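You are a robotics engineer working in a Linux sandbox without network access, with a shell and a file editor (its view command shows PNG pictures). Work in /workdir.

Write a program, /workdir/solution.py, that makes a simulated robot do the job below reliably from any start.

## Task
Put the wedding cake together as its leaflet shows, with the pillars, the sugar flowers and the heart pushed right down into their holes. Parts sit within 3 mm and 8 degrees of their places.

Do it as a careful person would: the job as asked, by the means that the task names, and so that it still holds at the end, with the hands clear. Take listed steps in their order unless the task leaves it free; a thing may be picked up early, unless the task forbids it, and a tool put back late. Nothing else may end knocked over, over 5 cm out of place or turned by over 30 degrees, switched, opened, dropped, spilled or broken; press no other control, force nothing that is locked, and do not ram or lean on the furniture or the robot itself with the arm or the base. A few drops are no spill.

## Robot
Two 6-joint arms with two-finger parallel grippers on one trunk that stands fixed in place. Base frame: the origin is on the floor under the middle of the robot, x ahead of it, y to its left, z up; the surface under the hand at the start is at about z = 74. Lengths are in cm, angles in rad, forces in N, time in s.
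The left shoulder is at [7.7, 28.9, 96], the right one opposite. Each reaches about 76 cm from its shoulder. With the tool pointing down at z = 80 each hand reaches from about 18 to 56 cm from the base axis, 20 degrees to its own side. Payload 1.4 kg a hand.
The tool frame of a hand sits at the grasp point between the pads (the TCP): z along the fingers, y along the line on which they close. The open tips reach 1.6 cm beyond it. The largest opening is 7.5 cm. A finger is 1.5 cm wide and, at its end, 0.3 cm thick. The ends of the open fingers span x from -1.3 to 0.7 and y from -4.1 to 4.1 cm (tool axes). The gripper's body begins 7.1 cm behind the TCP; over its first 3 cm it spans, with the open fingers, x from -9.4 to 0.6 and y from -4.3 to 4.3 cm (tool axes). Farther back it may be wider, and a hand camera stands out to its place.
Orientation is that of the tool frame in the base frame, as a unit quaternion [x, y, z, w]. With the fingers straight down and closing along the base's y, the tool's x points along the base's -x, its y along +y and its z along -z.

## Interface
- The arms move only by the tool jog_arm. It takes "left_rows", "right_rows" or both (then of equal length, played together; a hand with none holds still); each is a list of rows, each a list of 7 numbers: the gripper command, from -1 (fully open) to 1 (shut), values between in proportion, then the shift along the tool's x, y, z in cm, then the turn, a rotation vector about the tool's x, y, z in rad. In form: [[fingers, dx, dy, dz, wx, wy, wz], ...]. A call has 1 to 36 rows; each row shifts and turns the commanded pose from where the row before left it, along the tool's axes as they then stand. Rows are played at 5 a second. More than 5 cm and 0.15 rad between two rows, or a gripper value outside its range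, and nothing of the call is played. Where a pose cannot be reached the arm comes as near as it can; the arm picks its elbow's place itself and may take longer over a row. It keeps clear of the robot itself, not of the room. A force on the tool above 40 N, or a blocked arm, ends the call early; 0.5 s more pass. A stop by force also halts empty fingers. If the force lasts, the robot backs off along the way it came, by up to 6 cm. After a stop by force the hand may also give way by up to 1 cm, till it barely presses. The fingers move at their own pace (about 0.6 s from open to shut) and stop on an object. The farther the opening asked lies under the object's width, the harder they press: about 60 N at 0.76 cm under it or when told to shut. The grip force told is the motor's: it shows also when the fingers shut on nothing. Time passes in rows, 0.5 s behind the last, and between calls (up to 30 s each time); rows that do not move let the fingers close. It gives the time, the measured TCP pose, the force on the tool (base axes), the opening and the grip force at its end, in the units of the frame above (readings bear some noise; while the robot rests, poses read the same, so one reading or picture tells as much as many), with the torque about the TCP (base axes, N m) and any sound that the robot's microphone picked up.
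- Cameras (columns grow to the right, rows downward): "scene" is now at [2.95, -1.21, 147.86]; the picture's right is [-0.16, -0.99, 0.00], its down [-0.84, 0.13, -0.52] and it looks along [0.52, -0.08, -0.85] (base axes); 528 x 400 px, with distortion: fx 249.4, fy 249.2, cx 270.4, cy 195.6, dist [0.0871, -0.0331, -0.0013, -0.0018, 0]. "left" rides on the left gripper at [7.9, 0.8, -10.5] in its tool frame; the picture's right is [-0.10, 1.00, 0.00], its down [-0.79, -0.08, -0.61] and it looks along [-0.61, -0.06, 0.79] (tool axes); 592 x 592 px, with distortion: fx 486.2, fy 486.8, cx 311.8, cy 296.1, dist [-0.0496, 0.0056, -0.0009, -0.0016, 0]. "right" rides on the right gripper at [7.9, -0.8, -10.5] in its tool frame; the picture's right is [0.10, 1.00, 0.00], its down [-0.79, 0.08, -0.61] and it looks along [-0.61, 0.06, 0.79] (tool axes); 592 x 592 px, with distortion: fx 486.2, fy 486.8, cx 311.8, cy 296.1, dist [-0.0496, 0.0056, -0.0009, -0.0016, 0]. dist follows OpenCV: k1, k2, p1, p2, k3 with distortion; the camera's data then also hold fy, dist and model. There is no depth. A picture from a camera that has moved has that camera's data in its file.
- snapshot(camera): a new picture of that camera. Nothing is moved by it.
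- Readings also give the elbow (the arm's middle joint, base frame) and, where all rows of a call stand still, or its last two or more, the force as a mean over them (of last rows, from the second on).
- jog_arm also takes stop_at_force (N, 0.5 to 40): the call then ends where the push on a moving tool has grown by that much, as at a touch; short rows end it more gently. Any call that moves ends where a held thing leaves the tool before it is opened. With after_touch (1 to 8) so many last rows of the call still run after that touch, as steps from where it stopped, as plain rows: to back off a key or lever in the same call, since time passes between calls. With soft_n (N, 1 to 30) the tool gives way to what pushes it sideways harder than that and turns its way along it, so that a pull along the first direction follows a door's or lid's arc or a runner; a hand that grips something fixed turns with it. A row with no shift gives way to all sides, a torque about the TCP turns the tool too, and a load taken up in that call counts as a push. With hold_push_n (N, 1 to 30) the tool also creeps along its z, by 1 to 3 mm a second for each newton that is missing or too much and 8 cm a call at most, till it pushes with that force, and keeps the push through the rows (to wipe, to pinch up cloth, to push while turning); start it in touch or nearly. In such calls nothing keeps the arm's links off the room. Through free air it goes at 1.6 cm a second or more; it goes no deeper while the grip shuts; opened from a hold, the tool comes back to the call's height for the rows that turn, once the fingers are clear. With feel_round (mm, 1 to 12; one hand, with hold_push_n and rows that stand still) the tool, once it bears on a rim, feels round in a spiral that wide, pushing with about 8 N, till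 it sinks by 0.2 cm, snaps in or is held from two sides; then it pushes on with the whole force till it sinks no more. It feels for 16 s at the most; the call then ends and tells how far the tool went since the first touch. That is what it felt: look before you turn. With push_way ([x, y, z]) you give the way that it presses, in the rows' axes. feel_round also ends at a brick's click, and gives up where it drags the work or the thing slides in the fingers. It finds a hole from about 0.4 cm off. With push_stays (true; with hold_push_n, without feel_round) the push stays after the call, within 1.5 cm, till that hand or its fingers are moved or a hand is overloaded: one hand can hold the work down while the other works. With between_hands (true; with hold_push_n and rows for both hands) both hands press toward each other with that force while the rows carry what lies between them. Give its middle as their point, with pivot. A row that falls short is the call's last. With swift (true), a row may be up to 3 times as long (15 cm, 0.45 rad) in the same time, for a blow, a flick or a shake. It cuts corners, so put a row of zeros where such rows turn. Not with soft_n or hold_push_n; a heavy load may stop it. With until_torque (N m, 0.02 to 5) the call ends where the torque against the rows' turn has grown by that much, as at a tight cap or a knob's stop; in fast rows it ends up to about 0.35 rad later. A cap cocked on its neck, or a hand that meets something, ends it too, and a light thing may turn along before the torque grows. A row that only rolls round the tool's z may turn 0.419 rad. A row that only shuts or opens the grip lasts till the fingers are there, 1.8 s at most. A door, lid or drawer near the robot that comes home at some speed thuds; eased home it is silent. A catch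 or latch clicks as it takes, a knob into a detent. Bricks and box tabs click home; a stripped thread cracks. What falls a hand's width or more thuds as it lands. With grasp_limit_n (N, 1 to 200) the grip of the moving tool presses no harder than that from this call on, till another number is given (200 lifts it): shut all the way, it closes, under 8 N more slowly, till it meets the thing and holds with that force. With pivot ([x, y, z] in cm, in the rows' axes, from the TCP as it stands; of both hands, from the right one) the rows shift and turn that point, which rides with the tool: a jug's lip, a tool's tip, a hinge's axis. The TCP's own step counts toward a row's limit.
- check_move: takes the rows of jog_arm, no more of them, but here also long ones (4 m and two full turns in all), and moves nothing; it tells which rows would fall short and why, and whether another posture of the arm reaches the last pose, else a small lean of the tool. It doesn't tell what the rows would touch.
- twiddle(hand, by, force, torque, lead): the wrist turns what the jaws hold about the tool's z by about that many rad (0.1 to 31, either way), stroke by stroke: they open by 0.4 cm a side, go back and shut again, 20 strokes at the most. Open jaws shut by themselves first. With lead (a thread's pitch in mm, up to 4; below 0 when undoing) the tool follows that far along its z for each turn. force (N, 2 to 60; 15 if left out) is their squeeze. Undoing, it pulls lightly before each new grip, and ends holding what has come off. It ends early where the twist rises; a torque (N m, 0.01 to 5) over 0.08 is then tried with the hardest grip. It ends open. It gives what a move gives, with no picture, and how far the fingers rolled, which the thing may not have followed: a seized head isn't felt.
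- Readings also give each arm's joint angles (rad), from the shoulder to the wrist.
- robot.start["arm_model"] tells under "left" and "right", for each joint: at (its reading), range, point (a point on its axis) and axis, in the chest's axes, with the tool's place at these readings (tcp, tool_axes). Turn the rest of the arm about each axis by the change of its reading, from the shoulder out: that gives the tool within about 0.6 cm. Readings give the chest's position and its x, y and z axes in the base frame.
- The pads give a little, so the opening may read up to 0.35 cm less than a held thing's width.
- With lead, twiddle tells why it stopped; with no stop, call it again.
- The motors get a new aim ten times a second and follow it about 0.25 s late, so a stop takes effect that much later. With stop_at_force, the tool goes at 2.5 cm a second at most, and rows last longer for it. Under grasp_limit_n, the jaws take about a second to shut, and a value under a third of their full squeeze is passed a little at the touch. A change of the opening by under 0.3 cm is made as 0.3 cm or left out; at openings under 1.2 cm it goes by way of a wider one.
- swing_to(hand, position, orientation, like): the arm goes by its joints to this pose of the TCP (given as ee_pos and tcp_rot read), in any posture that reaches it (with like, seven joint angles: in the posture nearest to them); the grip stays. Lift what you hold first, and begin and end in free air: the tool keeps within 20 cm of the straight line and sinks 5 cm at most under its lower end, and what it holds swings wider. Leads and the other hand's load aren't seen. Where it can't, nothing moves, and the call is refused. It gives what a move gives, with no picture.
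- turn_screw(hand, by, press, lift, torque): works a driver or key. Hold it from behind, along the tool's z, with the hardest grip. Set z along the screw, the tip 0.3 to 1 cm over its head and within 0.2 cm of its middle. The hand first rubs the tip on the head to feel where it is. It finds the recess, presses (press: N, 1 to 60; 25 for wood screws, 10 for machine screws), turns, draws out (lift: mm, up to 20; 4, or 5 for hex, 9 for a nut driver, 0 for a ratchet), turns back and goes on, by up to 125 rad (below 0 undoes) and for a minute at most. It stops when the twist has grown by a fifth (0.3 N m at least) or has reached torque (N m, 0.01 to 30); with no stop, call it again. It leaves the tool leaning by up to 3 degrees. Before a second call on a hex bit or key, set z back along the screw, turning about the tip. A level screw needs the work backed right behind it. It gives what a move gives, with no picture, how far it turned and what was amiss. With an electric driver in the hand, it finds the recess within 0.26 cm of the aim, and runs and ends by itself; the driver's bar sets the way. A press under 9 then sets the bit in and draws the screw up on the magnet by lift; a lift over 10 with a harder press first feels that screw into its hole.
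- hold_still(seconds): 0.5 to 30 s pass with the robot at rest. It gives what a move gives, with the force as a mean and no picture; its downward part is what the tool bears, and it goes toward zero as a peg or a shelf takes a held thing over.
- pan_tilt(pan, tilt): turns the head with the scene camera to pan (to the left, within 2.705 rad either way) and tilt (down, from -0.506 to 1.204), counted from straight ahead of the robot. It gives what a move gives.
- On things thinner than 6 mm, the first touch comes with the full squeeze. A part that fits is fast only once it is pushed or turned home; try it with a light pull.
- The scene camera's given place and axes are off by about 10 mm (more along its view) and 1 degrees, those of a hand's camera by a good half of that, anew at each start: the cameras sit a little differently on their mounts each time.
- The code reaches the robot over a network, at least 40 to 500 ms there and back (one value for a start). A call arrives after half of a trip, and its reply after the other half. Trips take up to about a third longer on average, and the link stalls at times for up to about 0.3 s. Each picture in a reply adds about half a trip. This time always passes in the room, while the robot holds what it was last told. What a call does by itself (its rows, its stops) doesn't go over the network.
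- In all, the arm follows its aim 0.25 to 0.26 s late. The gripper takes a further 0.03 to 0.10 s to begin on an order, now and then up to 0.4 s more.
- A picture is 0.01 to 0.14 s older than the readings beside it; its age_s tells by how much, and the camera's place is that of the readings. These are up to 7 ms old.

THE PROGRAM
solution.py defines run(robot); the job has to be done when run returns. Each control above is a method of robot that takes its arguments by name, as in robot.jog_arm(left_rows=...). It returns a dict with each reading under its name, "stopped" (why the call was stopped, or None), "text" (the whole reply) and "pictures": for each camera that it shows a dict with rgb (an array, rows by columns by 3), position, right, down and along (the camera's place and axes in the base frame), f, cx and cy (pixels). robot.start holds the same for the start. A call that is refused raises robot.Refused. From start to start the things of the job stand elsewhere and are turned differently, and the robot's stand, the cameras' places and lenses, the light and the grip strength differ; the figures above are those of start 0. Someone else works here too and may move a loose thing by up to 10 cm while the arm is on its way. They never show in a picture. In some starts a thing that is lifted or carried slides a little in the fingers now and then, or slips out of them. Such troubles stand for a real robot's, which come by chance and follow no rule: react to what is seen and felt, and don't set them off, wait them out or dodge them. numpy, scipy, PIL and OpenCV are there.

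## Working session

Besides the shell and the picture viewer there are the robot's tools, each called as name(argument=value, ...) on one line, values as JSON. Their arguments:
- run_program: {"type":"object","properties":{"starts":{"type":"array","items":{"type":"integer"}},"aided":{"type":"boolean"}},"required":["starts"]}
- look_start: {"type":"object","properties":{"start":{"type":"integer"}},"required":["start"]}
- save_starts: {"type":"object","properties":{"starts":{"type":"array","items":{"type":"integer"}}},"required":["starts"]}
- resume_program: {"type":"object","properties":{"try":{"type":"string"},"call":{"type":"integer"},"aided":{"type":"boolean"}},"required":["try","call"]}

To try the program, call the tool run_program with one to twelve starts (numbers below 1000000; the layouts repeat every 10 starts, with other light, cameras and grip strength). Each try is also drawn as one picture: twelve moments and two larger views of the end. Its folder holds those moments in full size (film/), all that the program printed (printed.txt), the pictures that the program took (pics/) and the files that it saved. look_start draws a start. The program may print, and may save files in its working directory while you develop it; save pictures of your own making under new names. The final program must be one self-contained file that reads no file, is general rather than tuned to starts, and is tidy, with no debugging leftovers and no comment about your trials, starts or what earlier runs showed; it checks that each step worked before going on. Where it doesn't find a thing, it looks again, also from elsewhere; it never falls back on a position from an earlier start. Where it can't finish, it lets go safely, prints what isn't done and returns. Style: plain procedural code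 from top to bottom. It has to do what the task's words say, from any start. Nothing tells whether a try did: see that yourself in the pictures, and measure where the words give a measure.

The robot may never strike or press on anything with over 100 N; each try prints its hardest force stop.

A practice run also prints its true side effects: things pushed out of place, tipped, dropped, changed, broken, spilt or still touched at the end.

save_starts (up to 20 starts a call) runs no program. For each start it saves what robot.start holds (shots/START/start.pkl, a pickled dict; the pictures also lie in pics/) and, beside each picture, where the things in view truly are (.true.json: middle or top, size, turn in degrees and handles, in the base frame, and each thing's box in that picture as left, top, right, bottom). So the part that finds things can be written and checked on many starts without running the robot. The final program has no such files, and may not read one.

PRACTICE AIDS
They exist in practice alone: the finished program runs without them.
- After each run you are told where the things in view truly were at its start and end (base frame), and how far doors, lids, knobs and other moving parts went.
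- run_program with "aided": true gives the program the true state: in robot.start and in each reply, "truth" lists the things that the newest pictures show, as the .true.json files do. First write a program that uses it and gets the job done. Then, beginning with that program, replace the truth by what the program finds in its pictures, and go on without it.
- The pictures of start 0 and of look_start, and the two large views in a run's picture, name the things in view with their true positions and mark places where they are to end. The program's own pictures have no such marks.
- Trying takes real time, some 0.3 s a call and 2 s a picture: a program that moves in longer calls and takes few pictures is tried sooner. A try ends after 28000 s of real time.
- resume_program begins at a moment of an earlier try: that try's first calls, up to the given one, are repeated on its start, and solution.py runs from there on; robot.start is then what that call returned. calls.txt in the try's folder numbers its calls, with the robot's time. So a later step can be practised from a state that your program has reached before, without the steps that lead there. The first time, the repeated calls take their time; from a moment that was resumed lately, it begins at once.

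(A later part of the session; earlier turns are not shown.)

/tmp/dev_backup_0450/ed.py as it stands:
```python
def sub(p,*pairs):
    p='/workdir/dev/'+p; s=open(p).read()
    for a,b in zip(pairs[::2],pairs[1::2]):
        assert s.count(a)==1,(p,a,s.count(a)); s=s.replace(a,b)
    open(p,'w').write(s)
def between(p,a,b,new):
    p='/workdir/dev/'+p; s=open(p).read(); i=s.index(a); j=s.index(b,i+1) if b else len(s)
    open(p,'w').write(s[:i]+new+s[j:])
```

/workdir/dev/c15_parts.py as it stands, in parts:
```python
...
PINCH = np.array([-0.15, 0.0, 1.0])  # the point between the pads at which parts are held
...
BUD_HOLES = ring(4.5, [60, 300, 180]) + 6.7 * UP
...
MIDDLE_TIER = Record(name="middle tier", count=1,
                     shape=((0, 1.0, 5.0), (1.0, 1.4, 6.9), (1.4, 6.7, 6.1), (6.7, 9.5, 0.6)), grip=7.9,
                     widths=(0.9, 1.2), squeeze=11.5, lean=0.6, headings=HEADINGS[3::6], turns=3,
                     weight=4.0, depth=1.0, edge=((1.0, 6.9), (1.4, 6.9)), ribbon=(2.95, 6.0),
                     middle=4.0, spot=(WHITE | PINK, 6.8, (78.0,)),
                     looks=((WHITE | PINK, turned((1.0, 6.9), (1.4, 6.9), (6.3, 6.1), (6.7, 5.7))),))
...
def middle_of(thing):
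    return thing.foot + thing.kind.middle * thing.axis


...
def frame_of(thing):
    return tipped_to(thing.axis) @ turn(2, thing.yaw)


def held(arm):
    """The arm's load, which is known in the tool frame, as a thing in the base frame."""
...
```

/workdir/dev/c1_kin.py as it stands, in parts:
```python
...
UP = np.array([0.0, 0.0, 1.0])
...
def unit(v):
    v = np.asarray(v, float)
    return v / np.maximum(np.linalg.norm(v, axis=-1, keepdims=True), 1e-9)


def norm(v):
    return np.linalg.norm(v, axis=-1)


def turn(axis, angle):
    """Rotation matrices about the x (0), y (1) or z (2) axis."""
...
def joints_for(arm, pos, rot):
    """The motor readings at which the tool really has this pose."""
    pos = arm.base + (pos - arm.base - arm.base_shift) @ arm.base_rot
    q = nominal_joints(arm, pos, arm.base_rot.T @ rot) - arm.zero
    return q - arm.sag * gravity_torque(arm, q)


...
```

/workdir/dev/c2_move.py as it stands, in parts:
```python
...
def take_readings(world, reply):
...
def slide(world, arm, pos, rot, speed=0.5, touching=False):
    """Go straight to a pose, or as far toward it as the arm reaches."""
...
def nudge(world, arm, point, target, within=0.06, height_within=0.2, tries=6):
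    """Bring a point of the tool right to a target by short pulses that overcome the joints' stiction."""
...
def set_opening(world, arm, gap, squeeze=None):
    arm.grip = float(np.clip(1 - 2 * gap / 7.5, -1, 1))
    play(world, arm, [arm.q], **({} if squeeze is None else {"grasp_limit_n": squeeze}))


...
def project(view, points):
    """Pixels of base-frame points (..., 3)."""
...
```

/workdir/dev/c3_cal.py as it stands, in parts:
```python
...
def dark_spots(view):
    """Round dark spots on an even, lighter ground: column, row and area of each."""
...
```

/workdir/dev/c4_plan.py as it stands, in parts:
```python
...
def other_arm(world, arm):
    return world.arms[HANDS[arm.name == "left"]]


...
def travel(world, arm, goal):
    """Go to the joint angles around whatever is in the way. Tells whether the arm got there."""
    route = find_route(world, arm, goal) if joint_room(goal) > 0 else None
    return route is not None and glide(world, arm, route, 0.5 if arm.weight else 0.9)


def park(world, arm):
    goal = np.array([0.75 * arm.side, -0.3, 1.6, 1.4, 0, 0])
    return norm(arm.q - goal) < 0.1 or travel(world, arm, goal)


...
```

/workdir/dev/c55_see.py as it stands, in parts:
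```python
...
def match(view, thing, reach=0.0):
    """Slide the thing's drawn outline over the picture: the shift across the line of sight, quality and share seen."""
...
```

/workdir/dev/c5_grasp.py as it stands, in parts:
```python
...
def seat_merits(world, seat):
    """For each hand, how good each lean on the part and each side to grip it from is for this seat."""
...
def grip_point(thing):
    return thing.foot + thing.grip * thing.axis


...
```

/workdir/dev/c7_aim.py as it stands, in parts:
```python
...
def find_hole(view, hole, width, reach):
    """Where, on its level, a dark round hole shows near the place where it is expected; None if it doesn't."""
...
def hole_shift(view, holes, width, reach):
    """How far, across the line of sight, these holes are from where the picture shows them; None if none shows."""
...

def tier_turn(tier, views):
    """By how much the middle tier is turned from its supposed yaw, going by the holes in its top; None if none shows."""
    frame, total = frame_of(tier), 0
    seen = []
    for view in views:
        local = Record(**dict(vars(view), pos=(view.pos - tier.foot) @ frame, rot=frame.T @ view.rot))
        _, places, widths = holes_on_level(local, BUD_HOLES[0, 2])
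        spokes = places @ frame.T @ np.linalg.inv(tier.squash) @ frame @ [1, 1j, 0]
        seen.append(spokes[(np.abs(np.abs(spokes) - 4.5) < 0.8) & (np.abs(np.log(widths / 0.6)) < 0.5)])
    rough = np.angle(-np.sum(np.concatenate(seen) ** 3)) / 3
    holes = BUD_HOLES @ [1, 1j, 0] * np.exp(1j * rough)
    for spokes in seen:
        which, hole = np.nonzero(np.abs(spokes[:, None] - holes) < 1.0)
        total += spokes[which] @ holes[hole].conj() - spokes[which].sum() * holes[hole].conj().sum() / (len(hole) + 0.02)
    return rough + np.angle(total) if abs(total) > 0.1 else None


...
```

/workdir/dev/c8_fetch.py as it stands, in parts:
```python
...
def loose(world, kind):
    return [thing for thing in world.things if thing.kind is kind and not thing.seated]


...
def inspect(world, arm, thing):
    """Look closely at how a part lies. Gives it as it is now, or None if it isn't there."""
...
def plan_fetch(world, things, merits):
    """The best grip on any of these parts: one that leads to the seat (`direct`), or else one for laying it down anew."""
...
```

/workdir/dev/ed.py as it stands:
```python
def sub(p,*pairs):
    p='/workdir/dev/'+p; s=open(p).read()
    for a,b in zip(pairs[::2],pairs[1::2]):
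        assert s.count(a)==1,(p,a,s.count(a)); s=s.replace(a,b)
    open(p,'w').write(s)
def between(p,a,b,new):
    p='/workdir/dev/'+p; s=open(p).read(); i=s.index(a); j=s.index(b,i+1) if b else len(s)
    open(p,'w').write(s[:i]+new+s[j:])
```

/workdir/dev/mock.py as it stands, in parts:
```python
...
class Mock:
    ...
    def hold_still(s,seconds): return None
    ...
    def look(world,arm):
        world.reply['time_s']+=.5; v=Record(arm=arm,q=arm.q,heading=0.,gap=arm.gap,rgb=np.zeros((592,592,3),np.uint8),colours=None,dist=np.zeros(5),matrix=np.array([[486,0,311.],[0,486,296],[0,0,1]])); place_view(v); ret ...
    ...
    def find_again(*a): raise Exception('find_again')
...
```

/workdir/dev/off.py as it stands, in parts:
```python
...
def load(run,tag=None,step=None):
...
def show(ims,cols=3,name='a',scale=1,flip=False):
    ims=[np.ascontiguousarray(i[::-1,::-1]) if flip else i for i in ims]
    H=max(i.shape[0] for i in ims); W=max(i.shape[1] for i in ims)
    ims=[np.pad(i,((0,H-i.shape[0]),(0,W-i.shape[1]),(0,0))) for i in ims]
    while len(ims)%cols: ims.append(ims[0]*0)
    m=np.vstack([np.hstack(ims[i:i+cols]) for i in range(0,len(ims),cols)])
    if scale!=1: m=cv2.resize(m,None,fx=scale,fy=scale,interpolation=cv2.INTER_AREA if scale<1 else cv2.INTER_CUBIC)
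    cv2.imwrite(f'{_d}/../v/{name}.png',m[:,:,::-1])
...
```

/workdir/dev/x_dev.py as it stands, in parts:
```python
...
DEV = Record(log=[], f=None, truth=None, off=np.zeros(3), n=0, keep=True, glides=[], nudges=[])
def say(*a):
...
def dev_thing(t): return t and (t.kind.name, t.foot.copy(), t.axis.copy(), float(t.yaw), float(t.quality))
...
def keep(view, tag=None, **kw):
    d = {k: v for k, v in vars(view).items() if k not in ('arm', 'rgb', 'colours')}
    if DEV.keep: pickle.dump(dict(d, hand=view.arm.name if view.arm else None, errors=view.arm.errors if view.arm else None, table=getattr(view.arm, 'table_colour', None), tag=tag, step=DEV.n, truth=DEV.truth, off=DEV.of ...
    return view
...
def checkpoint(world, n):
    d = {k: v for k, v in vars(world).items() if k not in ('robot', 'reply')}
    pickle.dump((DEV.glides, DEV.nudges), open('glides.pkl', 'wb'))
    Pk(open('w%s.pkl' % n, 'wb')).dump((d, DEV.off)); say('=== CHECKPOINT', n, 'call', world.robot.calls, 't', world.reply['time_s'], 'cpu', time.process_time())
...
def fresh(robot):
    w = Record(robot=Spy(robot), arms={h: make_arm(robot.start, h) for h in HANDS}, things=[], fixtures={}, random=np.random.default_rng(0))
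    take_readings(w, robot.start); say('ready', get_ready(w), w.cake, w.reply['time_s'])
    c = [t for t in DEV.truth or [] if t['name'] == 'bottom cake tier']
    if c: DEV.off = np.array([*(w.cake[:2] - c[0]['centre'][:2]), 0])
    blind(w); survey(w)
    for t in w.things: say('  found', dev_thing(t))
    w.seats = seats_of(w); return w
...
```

```bash
cd /workdir; for s in 42 46 48 49; do echo "--- $s"; W=230 dev/lg 046_start$s "LIM|shut|lift|held|open"; done; python3 - <<'E'
import json,glob
for f in sorted(glob.glob('/workdir/shots/0/**/*.true.json',recursive=True))[:3]:
    d=json.load(open(f))
    for t in (d if isinstance(d,list) else d.get('things',d)):
        if 'tier' in t['name']: print(t)
E
ls runs/046_start49; cat runs/046_start49/printed.txt | tail -20
```

```text
--- 42
LIM (4) shift [.35 .10 .52] miss [.01 .07 -.08] (() ([8.45 -5.85 -.03] tilt 0))
  shut ((1.63 0.10) (0.00 30.40)) (() ([8.49 -5.76 -.03] tilt 0))
  lift (0.00 30.00) 3.48 ((4.81) ([6.71 -5.29 -3.56] tilt 0))
  open (() ([6.71 -5.32 -.03] tilt 0))
LIM (5) shift [.39 .10 .59] miss [.02 .03 -.05] (() ([8.17 -5.56 -.03] tilt 0))
  shut ((1.59 0.00) (0.00 31.90)) (() ([8.18 -5.54 -.03] tilt 0))
  lift (0.00 32.00) 3.32 ((4.88) ([6.50 -5.11 -3.41] tilt 0))
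  open (() ([6.40 -5.06 -.03] tilt 0))
LIM (6) shift [.46 .10 .71] miss [.07 -.03 .11] (() ([8.15 -5.38 -.03] tilt 0))
  shut ((1.59 0.00) (0.00 32.50)) (() ([8.16 -5.37 -.03] tilt 0))
  lift (0.00 31.90) 3.30 ((4.85) ([6.32 -4.85 -3.39] tilt 0))
  open (() ([6.45 -4.91 -.03] tilt 0))
LIM (5 7) shift [.55 .09 .87] miss [.05 -.02 .22] (() ([8.60 -5.35 -.03] tilt 0))
  shut ((1.59 0.00) (0.00 31.80) (0.00 32.60) (0.00 32.50)) (() ([8.62 -5.36 -.03] tilt 0))
  lift (0.00 32.70) 3.16 ((4.86) ([6.97 -4.92 -3.24] tilt 0))
  open (() ([6.73 -4.88 -.03] tilt 0))
LIM (5 9) shift [.75 .08 .64] miss [.10 .02 .17] (() ([8.70 -5.19 -.03] tilt 0))
  shut ((1.00 0.00) (0.00 31.90) (0.00 32.50) (0.00 32.10)) (() ([8.75 -5.06 -.03] tilt 0))
  lift (0.00 32.20) 3.28 ((4.88) ([7.03 -4.54 -3.37] tilt 0))
  open (() ([7.04 -4.53 -.03] tilt 0))
--- 46
LIM (4) shift [.01 -.04 -.02] miss [.01 -.04 -.01] ((8.00) ([-.09 -.31 -.03] tilt 0))
  shut ((1.16 8.40) (1.06 2.70)) (() ([-.10 -.43 .07] tilt 0))
  lift (1.06 3.40) 1.33 (() ([-.17 -.42 -1.26] tilt 1))
  open (() ([-.55 -.49 -.03] tilt 0))
LIM (5) shift [.17 -.02 .23] miss [.06 -.02 .01] ((7.97) ([.00 -.51 -.03] tilt 0))
  shut ((1.16 13.00) (0.99 4.50)) ((6.99) ([.02 -.44 .07] tilt 0))
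  lift (0.99 4.90) 0.72 ((6.63) ([-.13 -.47 -.64] tilt 0))
!! jog_arm 290.50 stopped in row 8 (left hand): the held thing left the tool; the commanded pose is now the  ['stopped in row 8 (left hand): the held thing left the tool; the commanded pose is now the measured one']
  held (0.00 42.90) (() ([-1.79 -.68 -4.94] tilt 0))
  open ((8.00) ([-2.04 -.66 -.03] tilt 0))
LIM (6) shift [.50 .53 .74] miss [.11 -.00 .31] ((7.97) ([-.16 -.19 -.03] tilt 0))
  shut ((1.16 8.50) (0.89 18.80)) ((6.50) ([-.14 -.38 .07] tilt 1))
  lift (0.82 6.20) 0.85 ((6.07) ([-.31 -.53 -.37] tilt 1))
  held (0.82 6.30) ((6.19) ([-.19 -.26 -.32] tilt 1))
  open ((7.22) ([-.30 -.42 -.03] tilt 0))
LIM (5 7) shift [.17 -.14 .29] miss [.04 -.05 .10] ((7.25) ([.38 -.58 -.03] tilt 0))
  shut ((0.99 17.70) (0.63 32.00) (0.59 6.00) (0.66 8.40)) ((5.59) ([.41 -.54 .07] tilt 1))
  lift (0.66 7.90) 1.05 ((5.57) ([.29 -.50 -.18] tilt 1))
  held (0.66 8.40) ((5.58) ([.32 -.22 -.21] tilt 1))
  open ((6.36) ([.35 -.32 -.03] tilt 0))
LIM (5 9) shift [.12 -.05 .24] miss [-.03 .06 -.08] ((6.35 8.02 6.31) ([.90 -.39 -.03] tilt 0))
  shut ((0.79 17.40) (0.59 7.20) (0.63 7.10) (0.63 6.70)) ((5.45) ([.89 -.37 .07] tilt 1))
  lift (0.63 7.30) 0.88 ((5.47) ([.77 -.49 -.11] tilt 1))
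  held (0.63 7.20) ((5.47) ([.83 -.34 -.10] tilt 1))
  open ((6.14) ([.65 -.37 -.03] tilt 0))
--- 48
LIM (4) shift [.02 -.07 .06] miss [-.03 -.06 .18] ((7.91) ([.20 -.67 -.04] tilt 0))
  shut ((1.19 10.70) (1.03 3.20)) ((7.05) ([.27 -.61 .06] tilt 1))
  lift (1.03 4.30) 1.27 ((6.34) ([.24 -.62 -.92] tilt 1))
  open ((7.82) ([.05 -.41 -.04] tilt 0))
LIM (5) shift [.08 -.34 .43] miss [-.01 .06 -.13] ((7.86) ([.49 -1.43 -.04] tilt 0))
  shut ((1.01 13.00) (0.00 44.00)) ((7.89) ([.90 -1.64 -.04] tilt 0))
  lift (0.00 44.60) 4.37 (() ([-.92 -1.54 -4.46] tilt 0))
  open ((7.90) ([-.71 -1.56 -.04] tilt 0))
LIM (6) shift [.47 .02 .28] miss [.02 -.08 .13] ((7.76) ([.11 -1.99 -.04] tilt 0))
  shut ((0.42 0.10) (0.00 31.40)) ((7.81) ([.28 -1.95 -.04] tilt 0))
  lift (0.00 31.10) 3.96 (() ([-1.12 -1.80 -4.04] tilt 0))
  open (() ([-1.24 -2.07 -.04] tilt 0))
LIM (5 7) shift [.33 .13 .25] miss [.30 -.16 .39] ((7.79) ([-.66 -2.50 -.04] tilt 0))
  shut ((1.61 0.00) (0.00 33.40) (0.00 33.80) (0.00 33.30)) ((7.85) ([-.48 -2.41 -.04] tilt 0))
  lift (0.00 34.30) 3.60 (() ([-1.93 -2.22 -3.69] tilt 0))
  open (() ([-1.77 -2.09 -.04] tilt 0))
LIM (5 9) shift [.39 -.08 .42] miss [.09 .04 .11] ((7.79) ([-1.02 -2.85 -.04] tilt 0))
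  shut ((0.59 0.00) (0.00 10.80) (0.00 10.70) (0.00 11.10)) ((7.73) ([-.59 -2.63 -.05] tilt 0))
  lift (0.00 11.40) 3.22 (() ([-1.63 -2.44 -3.30] tilt 0))
  open (() ([-1.42 -2.44 -.04] tilt 0))
--- 49
LIM (4) shift [.07 .09 .11] miss [.04 .07 .13] ((7.76) ([-.21 .15 -.01] tilt 0))
  shut ((1.16 20.20) (0.80 22.50)) ((5.91) ([-.28 .15 .09] tilt 0))
  lift (0.76 19.90) 1.19 ((5.76) ([-.26 .21 .01] tilt 1))
  held (0.76 20.20) ((5.63) ([-.33 .07 -.04] tilt 1))
  open ((7.08) ([-.36 -.02 -.01] tilt 0))
LIM (5) shift [.05 -.15 .02] miss [-.04 -.03 -.09] ((7.12) ([-.28 -.15 -.01] tilt 0))
  shut ((1.04 5.20) (0.80 23.20)) ((5.75) ([-.42 .05 .09] tilt 0))
  lift (0.76 20.20) 1.39 ((5.71) ([-.35 .16 .11] tilt 0))
  held (0.76 20.00) ((5.69) ([-.42 -.01 .05] tilt 0))
  open ((7.02) ([-.35 .07 -.01] tilt 0))
LIM (6) shift [.04 -.27 -.05] miss [-.09 -.01 -.15] ((7.02) ([-.38 -.23 -.01] tilt 0))
  shut ((1.00 19.20) (0.68 30.40)) ((5.27) ([-.53 -.05 .09] tilt 0))
  lift (0.64 28.00) 1.58 ((5.07) ([-.49 .07 .01] tilt 0))
  held (0.64 27.40) ((5.04) ([-.55 -.04 .06] tilt 0))
  open ((6.26 7.80 6.55) ([-.60 -.11 -.01] tilt 0))
LIM (5 7) shift [.16 -.32 .09] miss [-.04 .04 -.03] ((6.26) ([-.29 -.36 -.01] tilt 0))
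  shut ((0.88 8.20) (0.80 4.50) (0.60 36.40) (0.64 8.60)) ((5.07) ([-.44 -.13 .09] tilt 1))
  lift (0.64 8.70) 1.63 ((5.06) ([-.42 -.05 .06] tilt 1))
  held (0.64 9.10) ((5.05) ([-.47 -.06 .09] tilt 1))
  open ((5.90 7.74 6.29) ([-.39 .07 -.01] tilt 0))
LIM (5 9) shift [-.06 .27 .03] miss [-.07 .05 .01] ((5.90 7.78 6.32) ([-.40 .36 -.01] tilt 0))
  shut ((1.16 0.80) (0.72 41.00) (0.64 12.50) (0.64 13.10)) ((4.89) ([-.31 .02 .09] tilt 0))
  lift (0.64 12.80) 1.47 ((4.89) ([-.36 .11 .02] tilt 1))
  held (0.64 12.30) ((4.92) ([-.39 -.01 .04] tilt 1))
  open ((5.86 7.74 6.26) ([-.40 .02 -.01] tilt 0))
{'name': 'bottom cake tier', 'centre': [53.3, -3.4, 78.1], 'size': [24.0, 24.0, 8.2], 'yaw': -90.0, 'tilt': 0, 'foot_top_z': [74.0, 82.2], 'box': [31, 229, 300, 470]}
{'name': 'middle cake tier', 'centre': [59.9, 18.2, 78.7], 'size': [13.8, 13.8, 9.5], 'yaw': -178.0, 'tilt': 0, 'foot_top_z': [74.0, 83.5], 'box': [332, 331, 474, 463]}
{'name': 'top cake tier', 'centre': [45.4, 23.3, 76.6], 'size': [5.5, 5.5, 5.2], 'yaw': -170.0, 'tilt': 0, 'foot_top_z': [74.0, 79.2], 'box': [430, 222, 517, 311]}
{'name': 'bottom cake tier', 'centre': [53.3, -3.4, 78.1], 'size': [24.0, 24.0, 8.2], 'yaw': -90.0, 'tilt': 0, 'foot_top_z': [74.0, 82.2], 'box': [332, 206, 602, 450]}
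{'name': 'middle cake tier', 'centre': [59.9, 18.2, 78.7], 'size': [13.8, 13.8, 9.5], 'yaw': -178.0, 'tilt': 0, 'foot_top_z': [74.0, 83.5], 'box': [576, 342, 628, 451]}
{'name': 'top cake tier', 'centre': [45.4, 23.3, 76.6], 'size': [5.5, 5.5, 5.2], 'yaw': -170.0, 'tilt': 0, 'foot_top_z': [74.0, 79.2]}
{'name': 'bottom cake tier', 'centre': [53.3, -3.4, 78.1], 'size': [24.0, 24.0, 8.2], 'yaw': -90.0, 'tilt': 0, 'foot_top_z': [74.0, 82.2], 'box': [216, 153, 283, 218]}
{'name': 'middle cake tier', 'centre': [59.9, 18.2, 78.7], 'size': [13.8, 13.8, 9.5], 'yaw': -178.0, 'tilt': 0, 'foot_top_z': [74.0, 83.5], 'box': [189, 157, 204, 190]}
{'name': 'top cake tier', 'centre': [45.4, 23.3, 76.6], 'size': [5.5, 5.5, 5.2], 'yaw': -170.0, 'tilt': 0, 'foot_top_z': [74.0, 79.2], 'box': [158, 204, 182, 223]}
calls.txt
film
film.png
glides.pkl
log.pkl
log.txt
pics
printed.txt
solution.py
w13.pkl
```

```bash
cd /workdir; ls dev/old | head -50; W=200 dev/lg 041 | head -60; cat dev/e32.py | head -40; for s in 41 46 48 49; do echo --- $s; awk '/CHECKPOINT 13/,/CHECKPOINT 14/' runs/045_start$s/log.txt | grep -E "lifted|TRY|level|caged" | cut -c1-170; done
```

```text
c2_old.py
c7_old.py
cal1.py
cal2.py
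cal3.py
cal4.py
cal5.py
cal6.py
calD.pkl
calV.pkl
e1.py
e10.py
e11.py
e12.py
e13.py
e14.py
e15.py
e16.py
e17.py
e18.py
e19.py
e2.py
e20.py
e21.py
e22.py
e23.py
e3.py
e4.py
e5.py
e6.py
e7.py
e8.py
e9.py
ev.py
kin.py
t.py
x_dev2.py
x_dev_old.py
  inspect left (middle tier [53.58 17.86 73.97] [.00 .00 1.00] 0.00 0.88) was [53.51 17.74 77.97] (T [.01 -.18 -.02] tilt 0 yaw -75.00)
  yaw 14.68
start gap 2.61 gf 0.10 ([-4.53 -1.01] [1.19 4.52]) (7.96) (T [.01 -.18 -.02] tilt 0 yaw -75.00)
shut 1.15 gap 1.19 gf 3.80 ([-4.50 -.92] [1.13 4.35]) (7.71) (T [.01 -.28 .08] tilt 0 yaw -75.00)
    later 1.13 2.00
!! jog_arm 1172.70 stopped in row 1 (left hand): the held thing left the tool; the commanded pose is now the  ['stopped in row 1 (left hand): the held thing left the tool; the commanded pose is now th
shut 1.10 gap 1.10 gf 0.10 ([-4.58 -.68] [1.06 3.83]) (7.23) (T [.01 -.18 -.02] tilt 0 yaw -77.00)
    later 1.10 0.10
shut 1.05 gap 1.04 gf 2.50 ([-4.57 -.63] [1.06 3.81]) (7.17) (T [.01 -.18 -.02] tilt 0 yaw -77.00)
    later 1.01 1.00
shut 1.00 gap 0.99 gf 2.20 ([-4.52 -.54] [1.02 3.71]) (6.99) (T [.01 -.18 .08] tilt 0 yaw -77.00)
    later 0.99 1.80
shut 1.00 gap 1.04 gf 3.00 ([-4.56 -.59] [1.04 3.78]) (7.11) (T [.01 -.18 .08] tilt 0 yaw -77.00)
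    later 0.99 1.30
!! jog_arm 1195.70 stopped in row 1 (left hand): the held thing left the tool; the commanded pose is now the  ['stopped in row 1 (left hand): the held thing left the tool; the commanded pose is now th
shut 0.95 gap 0.99 gf 1.00 ([-4.60 -.55] [1.00 3.67]) (7.01) (T [-.09 -.28 -.02] tilt 0 yaw -77.00)
    later 0.99 1.00
  open gap 1.68 gf 0.00 ([-4.61 -.60] [1.02 3.76]) (7.12) (T [-.09 -.28 -.02] tilt 0 yaw -77.00)
shut 0.95 gap 1.25 gf 0.00 ([-4.61 -.43] [.92 3.36]) (6.71) (T [-.09 -.28 -.02] tilt 0 yaw -77.00)
    later 0.93 2.00
  open gap 1.74 gf 0.10 ([-4.63 -.54] [1.00 3.66]) (7.02) (T [-.09 -.28 -.02] tilt 0 yaw -77.00)
shut 0.90 gap 0.96 gf 5.90 ([-4.62 -.47] [.96 3.51]) (6.86) (T [-.09 -.28 .08] tilt 0 yaw -77.00)
    later 0.90 2.60
  open gap 1.71 gf 0.00 ([-4.63 -.53] [1.00 3.67]) (7.02) (T [-.09 -.28 -.02] tilt 0 yaw -77.00)
shut 0.90 gap 0.96 gf 7.30 ([-4.60 -.43] [.94 3.44]) (6.77) (T [-.09 -.28 .08] tilt 0 yaw -77.00)
    later 0.87 3.70
  open gap 1.68 gf 0.10 ([-4.64 -.53] [.99 3.67]) (7.02) (T [-.09 -.28 -.02] tilt 0 yaw -77.00)
shut 0.85 gap 0.93 gf 9.60 ([-4.55 -.41] [.92 3.43]) (6.69) (T [-.09 -.28 .08] tilt 1 yaw -77.00)
    later 0.84 4.60
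  open gap 1.74 gf 0.10 ([-4.65 -.58] [.97 3.62]) (7.02) (T [-.09 -.28 -.02] tilt 0 yaw -77.00)
def run(robot):
    steps(resume(robot, '043_start32', 15, 737), range(15, 19))
--- 41
  lifted gap 0.93 lean 0.52 pinch [-.16 -.00 1.06] (T [-.50 -.20 -.19] tilt 1 yaw -83.00)
   caged [-.19 .06 -.76] [-1.70 -2.00 .60] 1.44 (T [.60 .90 .55] tilt 11 yaw -89.00)
   level [-.47 -.68 -.85] [.90 .30 -.70] 1.44 (T [.50 .60 .45] tilt 7 yaw -89.00)
  TRY 0 [-.19 -.21 -.55] IN 1.44 t 1923.30
  lifted gap 0.96 lean 0.54 pinch [.09 -.00 .98] (T [-.07 -.10 -.06] tilt 8 yaw -90.00)
  TRY 1 [.57 .42 .15] out 0.93 t 2013.60
   caged [-.23 .13 -.64] [-4.80 .20 -2.30] 1.44 (T [.70 .90 .55] tilt 11 yaw -89.00)
   level [-.93 -1.26 -.69] [-2.60 .30 -1.30] 1.44 (T [.30 .20 .15] tilt 1 yaw -89.00)
  TRY 2 [-.64 -.94 -.39] IN 1.44 t 2041.50
--- 46
  lifted gap 0.69 lean 0.52 pinch [-.11 .00 1.12] (T [-.87 -.40 -.98] tilt 1 yaw -179.00)
  TRY 0 [.54 .64 -.05] out 0.69 t 1661.10
  TRY 1 [.20 .70 .04] out 0.69 t 1693.30
  TRY 2 [.52 .27 .06] out 0.69 t 1737.30
  TRY 3 [.86 .44 .13] out 0.69 t 1777.40
  TRY 4 [.22 .39 .02] out 0.69 t 1816.40
  TRY 5 [.55 .26 .08] out 0.69 t 1839.80
  TRY 6 [.44 .67 .06] out 0.69 t 1889.50
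  lifted gap 0.59 lean 0.52 pinch [-.12 -.00 1.12] (T [-.23 -.59 -.17] tilt 2 yaw -159.00)
  TRY 0 [.44 .49 1.28] out 0.59 t 2026.60
   caged [-.42 .20 -.74] [-1.50 -1.10 .20] 1.42 (T [.40 1.00 .75] tilt 9 yaw 142.00)
   level [-.54 -1.02 -.54] [1.60 -1.10 .10] 1.42 (T [.00 .50 .15] tilt 0 yaw 141.00)
  TRY 1 [-.24 -.50 -.25] IN 1.42 t 2091.50
  lifted gap 0.63 lean 0.50 pinch [.11 -.00 1.37] (T [-.49 .12 -.35] tilt 10 yaw 146.00)
   caged [-.36 .43 -.66] [-1.80 -.80 .10] 1.45 (T [.30 1.00 .15] tilt 6 yaw 141.00)
   level [-.52 -.80 -.57] [-3.20 .60 -2.30] 1.42 (T [-.10 .40 .15] tilt 0 yaw 141.00)
  TRY 2 [-.20 -.42 -.28] IN 1.42 t 2213.50
--- 48
  lifted gap 0.81 lean 0.52 pinch [.05 -.00 1.32] (T [-.03 -.06 -.26] tilt 0 yaw 2.00)
   caged [.93 -.43 -.73] [1.90 -2.30 -.30] 1.43 (T [.92 1.07 .15] tilt 6 yaw 32.00)
   level [1.10 -1.60 -.07] [4.00 -2.50 1.30] 1.41 (T [.62 .57 .15] tilt 0 yaw 32.00)
  TRY 0 [1.39 -1.08 .22] IN 1.41 t 2270.10
  lifted gap 0.84 lean 0.46 pinch [-.31 -.00 .69] (T [-1.18 .47 -1.26] tilt 6 yaw 33.00)
  TRY 1 [.47 .34 .28] out 0.81 t 2396.40
   caged [-.13 .01 -1.40] [.70 -1.60 .50] 1.45 (T [.82 1.07 .25] tilt 6 yaw 32.00)
   level [-.38 -.89 -.19] [3.50 -.90 1.40] 1.43 (T [.62 .57 .15] tilt 0 yaw 32.00)
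  TRY 2 [-.07 -.51 .10] IN 1.43 t 2433.80
--- 49
  lifted gap 0.92 lean 0.52 pinch [-.19 .00 1.08] (T [-.40 .07 -.03] tilt 1 yaw 88.00)
  TRY 0 [.64 .33 -.03] out 0.92 t 1332.50
  TRY 1 [.52 .46 -.08] out 0.92 t 1368.60
   caged [-.42 -.03 -.59] [1.40 -1.30 -.50] 1.44 (T [.50 .80 .45] tilt 8 yaw 30.00)
   level [-.39 -.48 -.72] [.50 -.40 -1.10] 1.40 (T [.50 .60 .45] tilt 7 yaw 29.00)
  TRY 2 [-.08 -.14 -.42] IN 1.40 t 1403.00
  lifted gap 0.84 lean 0.61 pinch [.12 -.00 1.11] (T [-.12 -.04 -.05] tilt 7 yaw 31.00)
   caged [-.24 -.13 -.59] [.00 -2.10 -.10] 1.44 (T [.60 .90 .45] tilt 9 yaw 30.00)
   level [-.42 -.59 -.67] [1.90 -.30 .50] 1.44 (T [.50 .90 .45] tilt 7 yaw 30.00)
  TRY 3 [-.01 .06 -.38] IN 1.44 t 1501.00
  lifted gap 0.68 lean 0.58 pinch [-.18 -.00 .96] (T [-.12 -.05 -.11] tilt 8 yaw 31.00)
  TRY 4 [.36 .54 .12] out 0.68 t 1615.80
  TRY 5 [.59 .27 .18] out 0.68 t 1635.60
  TRY 6 [.29 .66 .16] out 0.68 t 1658.60
  lifted gap 0.64 lean 0.52 pinch [-.18 .00 1.09] (T [-.18 .01 .34] tilt 1 yaw 57.00)
  TRY 0 [.27 .45 .14] out 0.64 t 1795.20
  TRY 1 [.42 .43 .09] out 0.64 t 1820.60
   caged [-.31 .22 -.51] [-1.70 -.70 -1.00] 1.44 (T [-.30 1.00 .25] tilt 5 yaw 33.00)
   level [-.44 -.89 -.45] [.30 .40 .60] 1.44 (T [-.60 .70 .15] tilt 0 yaw 34.00)
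  TRY 2 [-.11 -.52 -.16] IN 1.44 t 1866.60
  lifted gap 0.00 lean 0.51 pinch [.19 .00 1.04] (T [-1.25 1.21 -.76] tilt 0 yaw 35.00)
```

```bash
cd /workdir; dev/o <<'E'
V=load('046_start48','dent'); print(len(V))
W=load('046_start49','dent')
show([V[i].rgb for i in (0,1,4,5)]+[W[0].rgb,W[1].rgb],3,scale=.75)
E
```

```text
20
```

View /workdir/v/a.png

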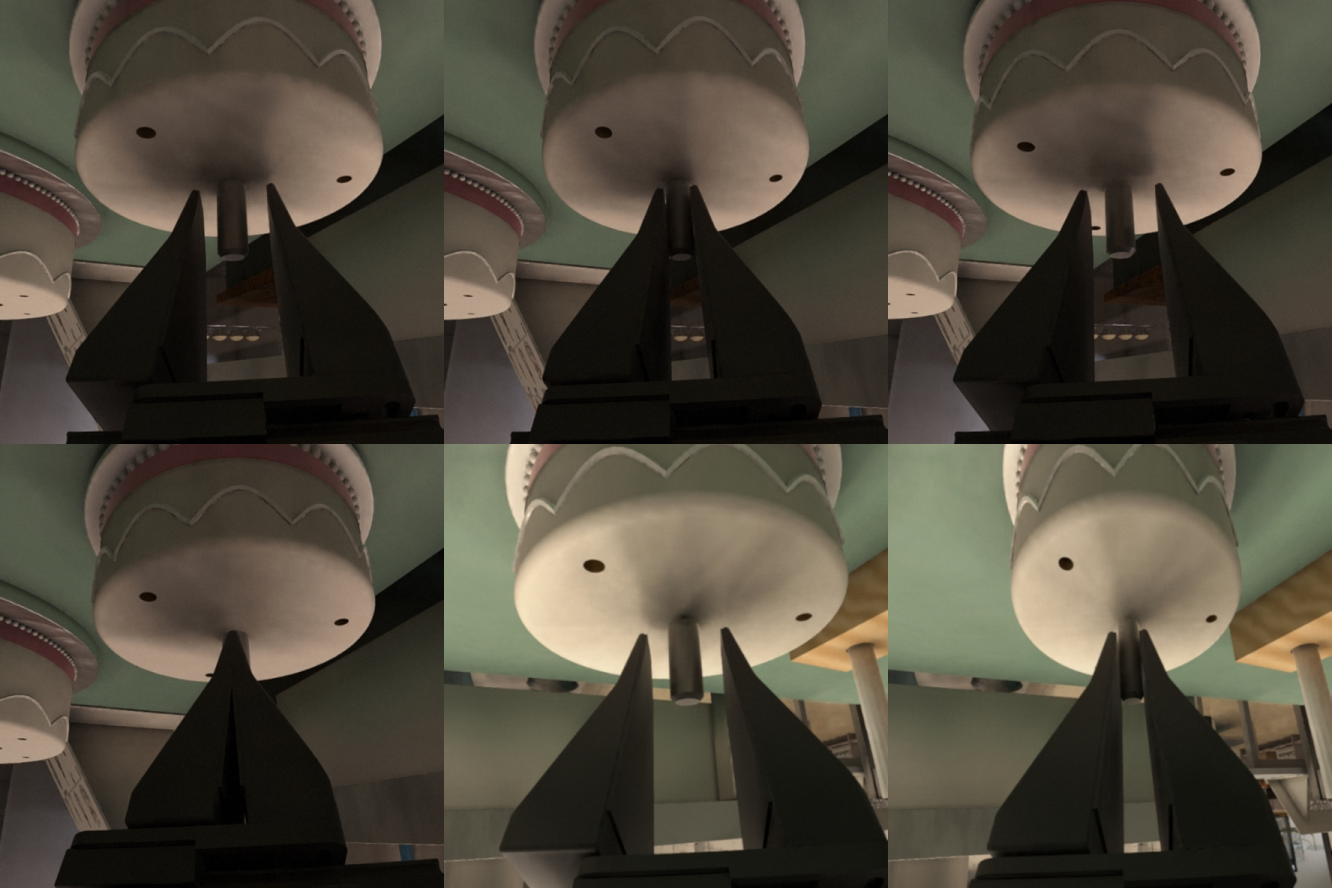

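```bash
cd /workdir; python3 - <<'E'
exec(open('/workdir/dev/ed.py').read())
sub('c7_aim.py','''def tier_turn(tier, views):''','''def tier_shift(view, tier):
    """How far the middle tier is from its supposed place, going by the holes in its top; None if they don't show."""
    spokes = BUD_HOLES @ frame_of(tier).T
    error = hole_shift(view, tier.foot + spokes, 0.6, 1.2)
    if error is None:
        return None
    seen = [(spoke, find_hole(view, tier.foot + spoke - error, 0.6, 0.45)) for spoke in spokes]
    seen = [(spoke, unit(hole - view.pos)) for spoke, hole in seen if hole is not None]
    if len(seen) < 2:
        return -error
    spokes, rays = map(np.array, zip(*seen))

    def misses(x):
        holes = tier.foot + x[:3] + spokes @ turn(2, x[3]).T
        return np.append(np.cross(rays, holes - view.pos) / 0.03, x / [0.4, 0.4, 0.4, 0.03])

    return least_squares(misses, np.append(-error, 0)).x[:3]


def tier_turn(tier, views):''')
E
cat > dev/e37.py <<'E'
def run(robot):
    w = fresh(robot); seat = w.seats[13]; thing = loose(w, MIDDLE_TIER)[0]; merits = seat_merits(w, seat)
    LL = pickle.load(open('/workdir/dev/layouts.pkl', 'rb')); lay = int(np.argmin([norm(l['cake'][:2] - w.cake[:2]) + norm([f for n, f, a, y in l['things'] if n == 'middle tier'][0] - thing.foot) for l in LL]))
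    stop_at = (2, 4, 6, 8, 10, 12, 14, 16, 18, 20)[lay] / 100; limit = 200 if lay % 2 else 7.5
    say('LAYOUT', lay, stop_at, limit)
    for _ in range(4):
        arm = plan_fetch(w, [thing], merits).arm; seen = inspect(w, arm, thing)
        if not seen: find_again(w, MIDDLE_TIER, middle_of(thing)); thing = loose(w, MIDDLE_TIER)[0]; continue
        thing = seen; plan = plan_fetch(w, [thing], merits); rot = plan.rot; arm = plan.arm; park(w, other_arm(w, arm))
        arm.grip = 1 - 2.6 / 3.75; travel(w, arm, joints_for(arm, grip_point(thing) - rot @ PINCH - 4.5 * rot[:, 2], rot))
        if match(look(w, arm), thing, 1.0)[1] > .25: break
    for back in (2., 0.):
        v = keep(look(w, arm), 'last', thing=dev_thing(thing)); s = tier_shift(v, thing); say('  shift', s, 'match', match(v, thing, 1.)[0])
        if s is not None: thing.foot = thing.foot + s
        slide(w, arm, grip_point(thing) - rot @ PINCH - back * rot[:, 2], rot, .25)
    say('miss', nudge(w, arm, PINCH, grip_point(thing), .1, .15, 3)); checkpoint(w, 13)
    gf = lambda: (arm.gap, w.reply[arm.name + '_grip_force'])
    def see():
        v = keep(look(w, arm), 'dent'); S = dark_spots(v); t = held(arm) if arm.load else thing
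        H = t.foot + BUD_HOLES @ frame_of(t).T; H = H[np.argsort(norm(H - v.pos))[:2]]; P = project(v, H)
        got = [S[norm(S[:, :2] - p).argmin(), :2] for p in P] if len(S) else P * 0
        return float(norm(got[0] - got[1]) / norm(P[0] - P[1]))
    def wait(t): take_readings(w, w.robot.hold_still(seconds=t)); return gf()
    def z(): return [t['centre'][2] for t in DEV.truth if t['name'] == 'middle cake tier'][0]
    s0 = see(); z0 = z(); say('start', s0, z0); goal = grip_point(thing)
    for c in (1.1, 1.0, .93, .86, .8, .74, .68, .62, .56, .5, .42, .34):
        set_opening(w, arm, c, limit); r = [gf(), wait(.5), wait(.5), wait(2)]; s1 = see(); out = []
        if r[-1][1] > 3.2:
            frame = rot.T @ frame_of(thing); pinch = (goal - arm.pos) @ arm.rot * [1, 0, 1]; p0 = arm.pos
            arm.load = Record(kind=MIDDLE_TIER, foot=pinch - thing.grip * frame[:, 2], frame=frame, widths=thing.widths); arm.weight = 4.
            slide(w, arm, p0 + 1.3 * UP, rot, .25); see(); out = ['up', gf(), z() - z0 - (arm.pos - p0)[2]]; wait(6); out += ['later', 100 * (1 - see() / s0), gf(), z() - z0 - (arm.pos - p0)[2]]
            slide(w, arm, arm.pos - (z() - z0 - .1) * UP, rot, .15); arm.load, arm.weight = None, 0.
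        set_opening(w, arm, 2.2, 200)
        if out: nudge(w, arm, PINCH, goal, .15, .15, 3)
        wait(3); dent = 1 - see() / s0
        say('C', c, r, 's', 100 * (1 - s1 / s0), out, 'dent', 100 * dent)
        if dent > stop_at: break
    set_opening(w, arm, 2.8, 200); slide(w, arm, arm.pos - 5 * rot[:, 2], rot, .3); park(w, arm)
E
./mk dev/e37.py; dev/o <<'E'
for r in ('045_start41','045_start46','045_start48','045_start49'):
    for v in load(r,'last',13)[:2]:
        t=th(v.thing); print(r, tier_shift(v,t), match(v,t,1.)[0], unit(t.foot+7*UP-v.pos))
E
```

```text
045_start41 [-0.2   0.03  0.05] [ 0.05 -0.    0.05] [ 0.72 -0.34 -0.6 ]
045_start41 [-0.2   0.01 -0.33] [-0.    0.04 -0.02] [ 0.76 -0.35 -0.54]
045_start46 [-0.18 -0.04  0.29] [ 0.38 -0.16  0.42] [ 0.79 -0.   -0.61]
045_start46 [-0.66  0.04 -0.16] [ 0.11 -0.    0.13] [ 0.84 -0.01 -0.54]
045_start48 [0.06 0.11 0.11] [-0.25  0.87  0.54] [ 0.59  0.56 -0.58]
045_start48 [-0.13 -0.86 -0.13] [0.2  0.15 0.3 ] [ 0.62  0.58 -0.53]
045_start49 [-0.22 -0.09 -0.04] [0.   0.02 0.01] [ 0.74  0.32 -0.58]
045_start49 [-0.23 -0.27 -0.05] [ 0.02 -0.09 -0.02] [ 0.77  0.34 -0.54]
```

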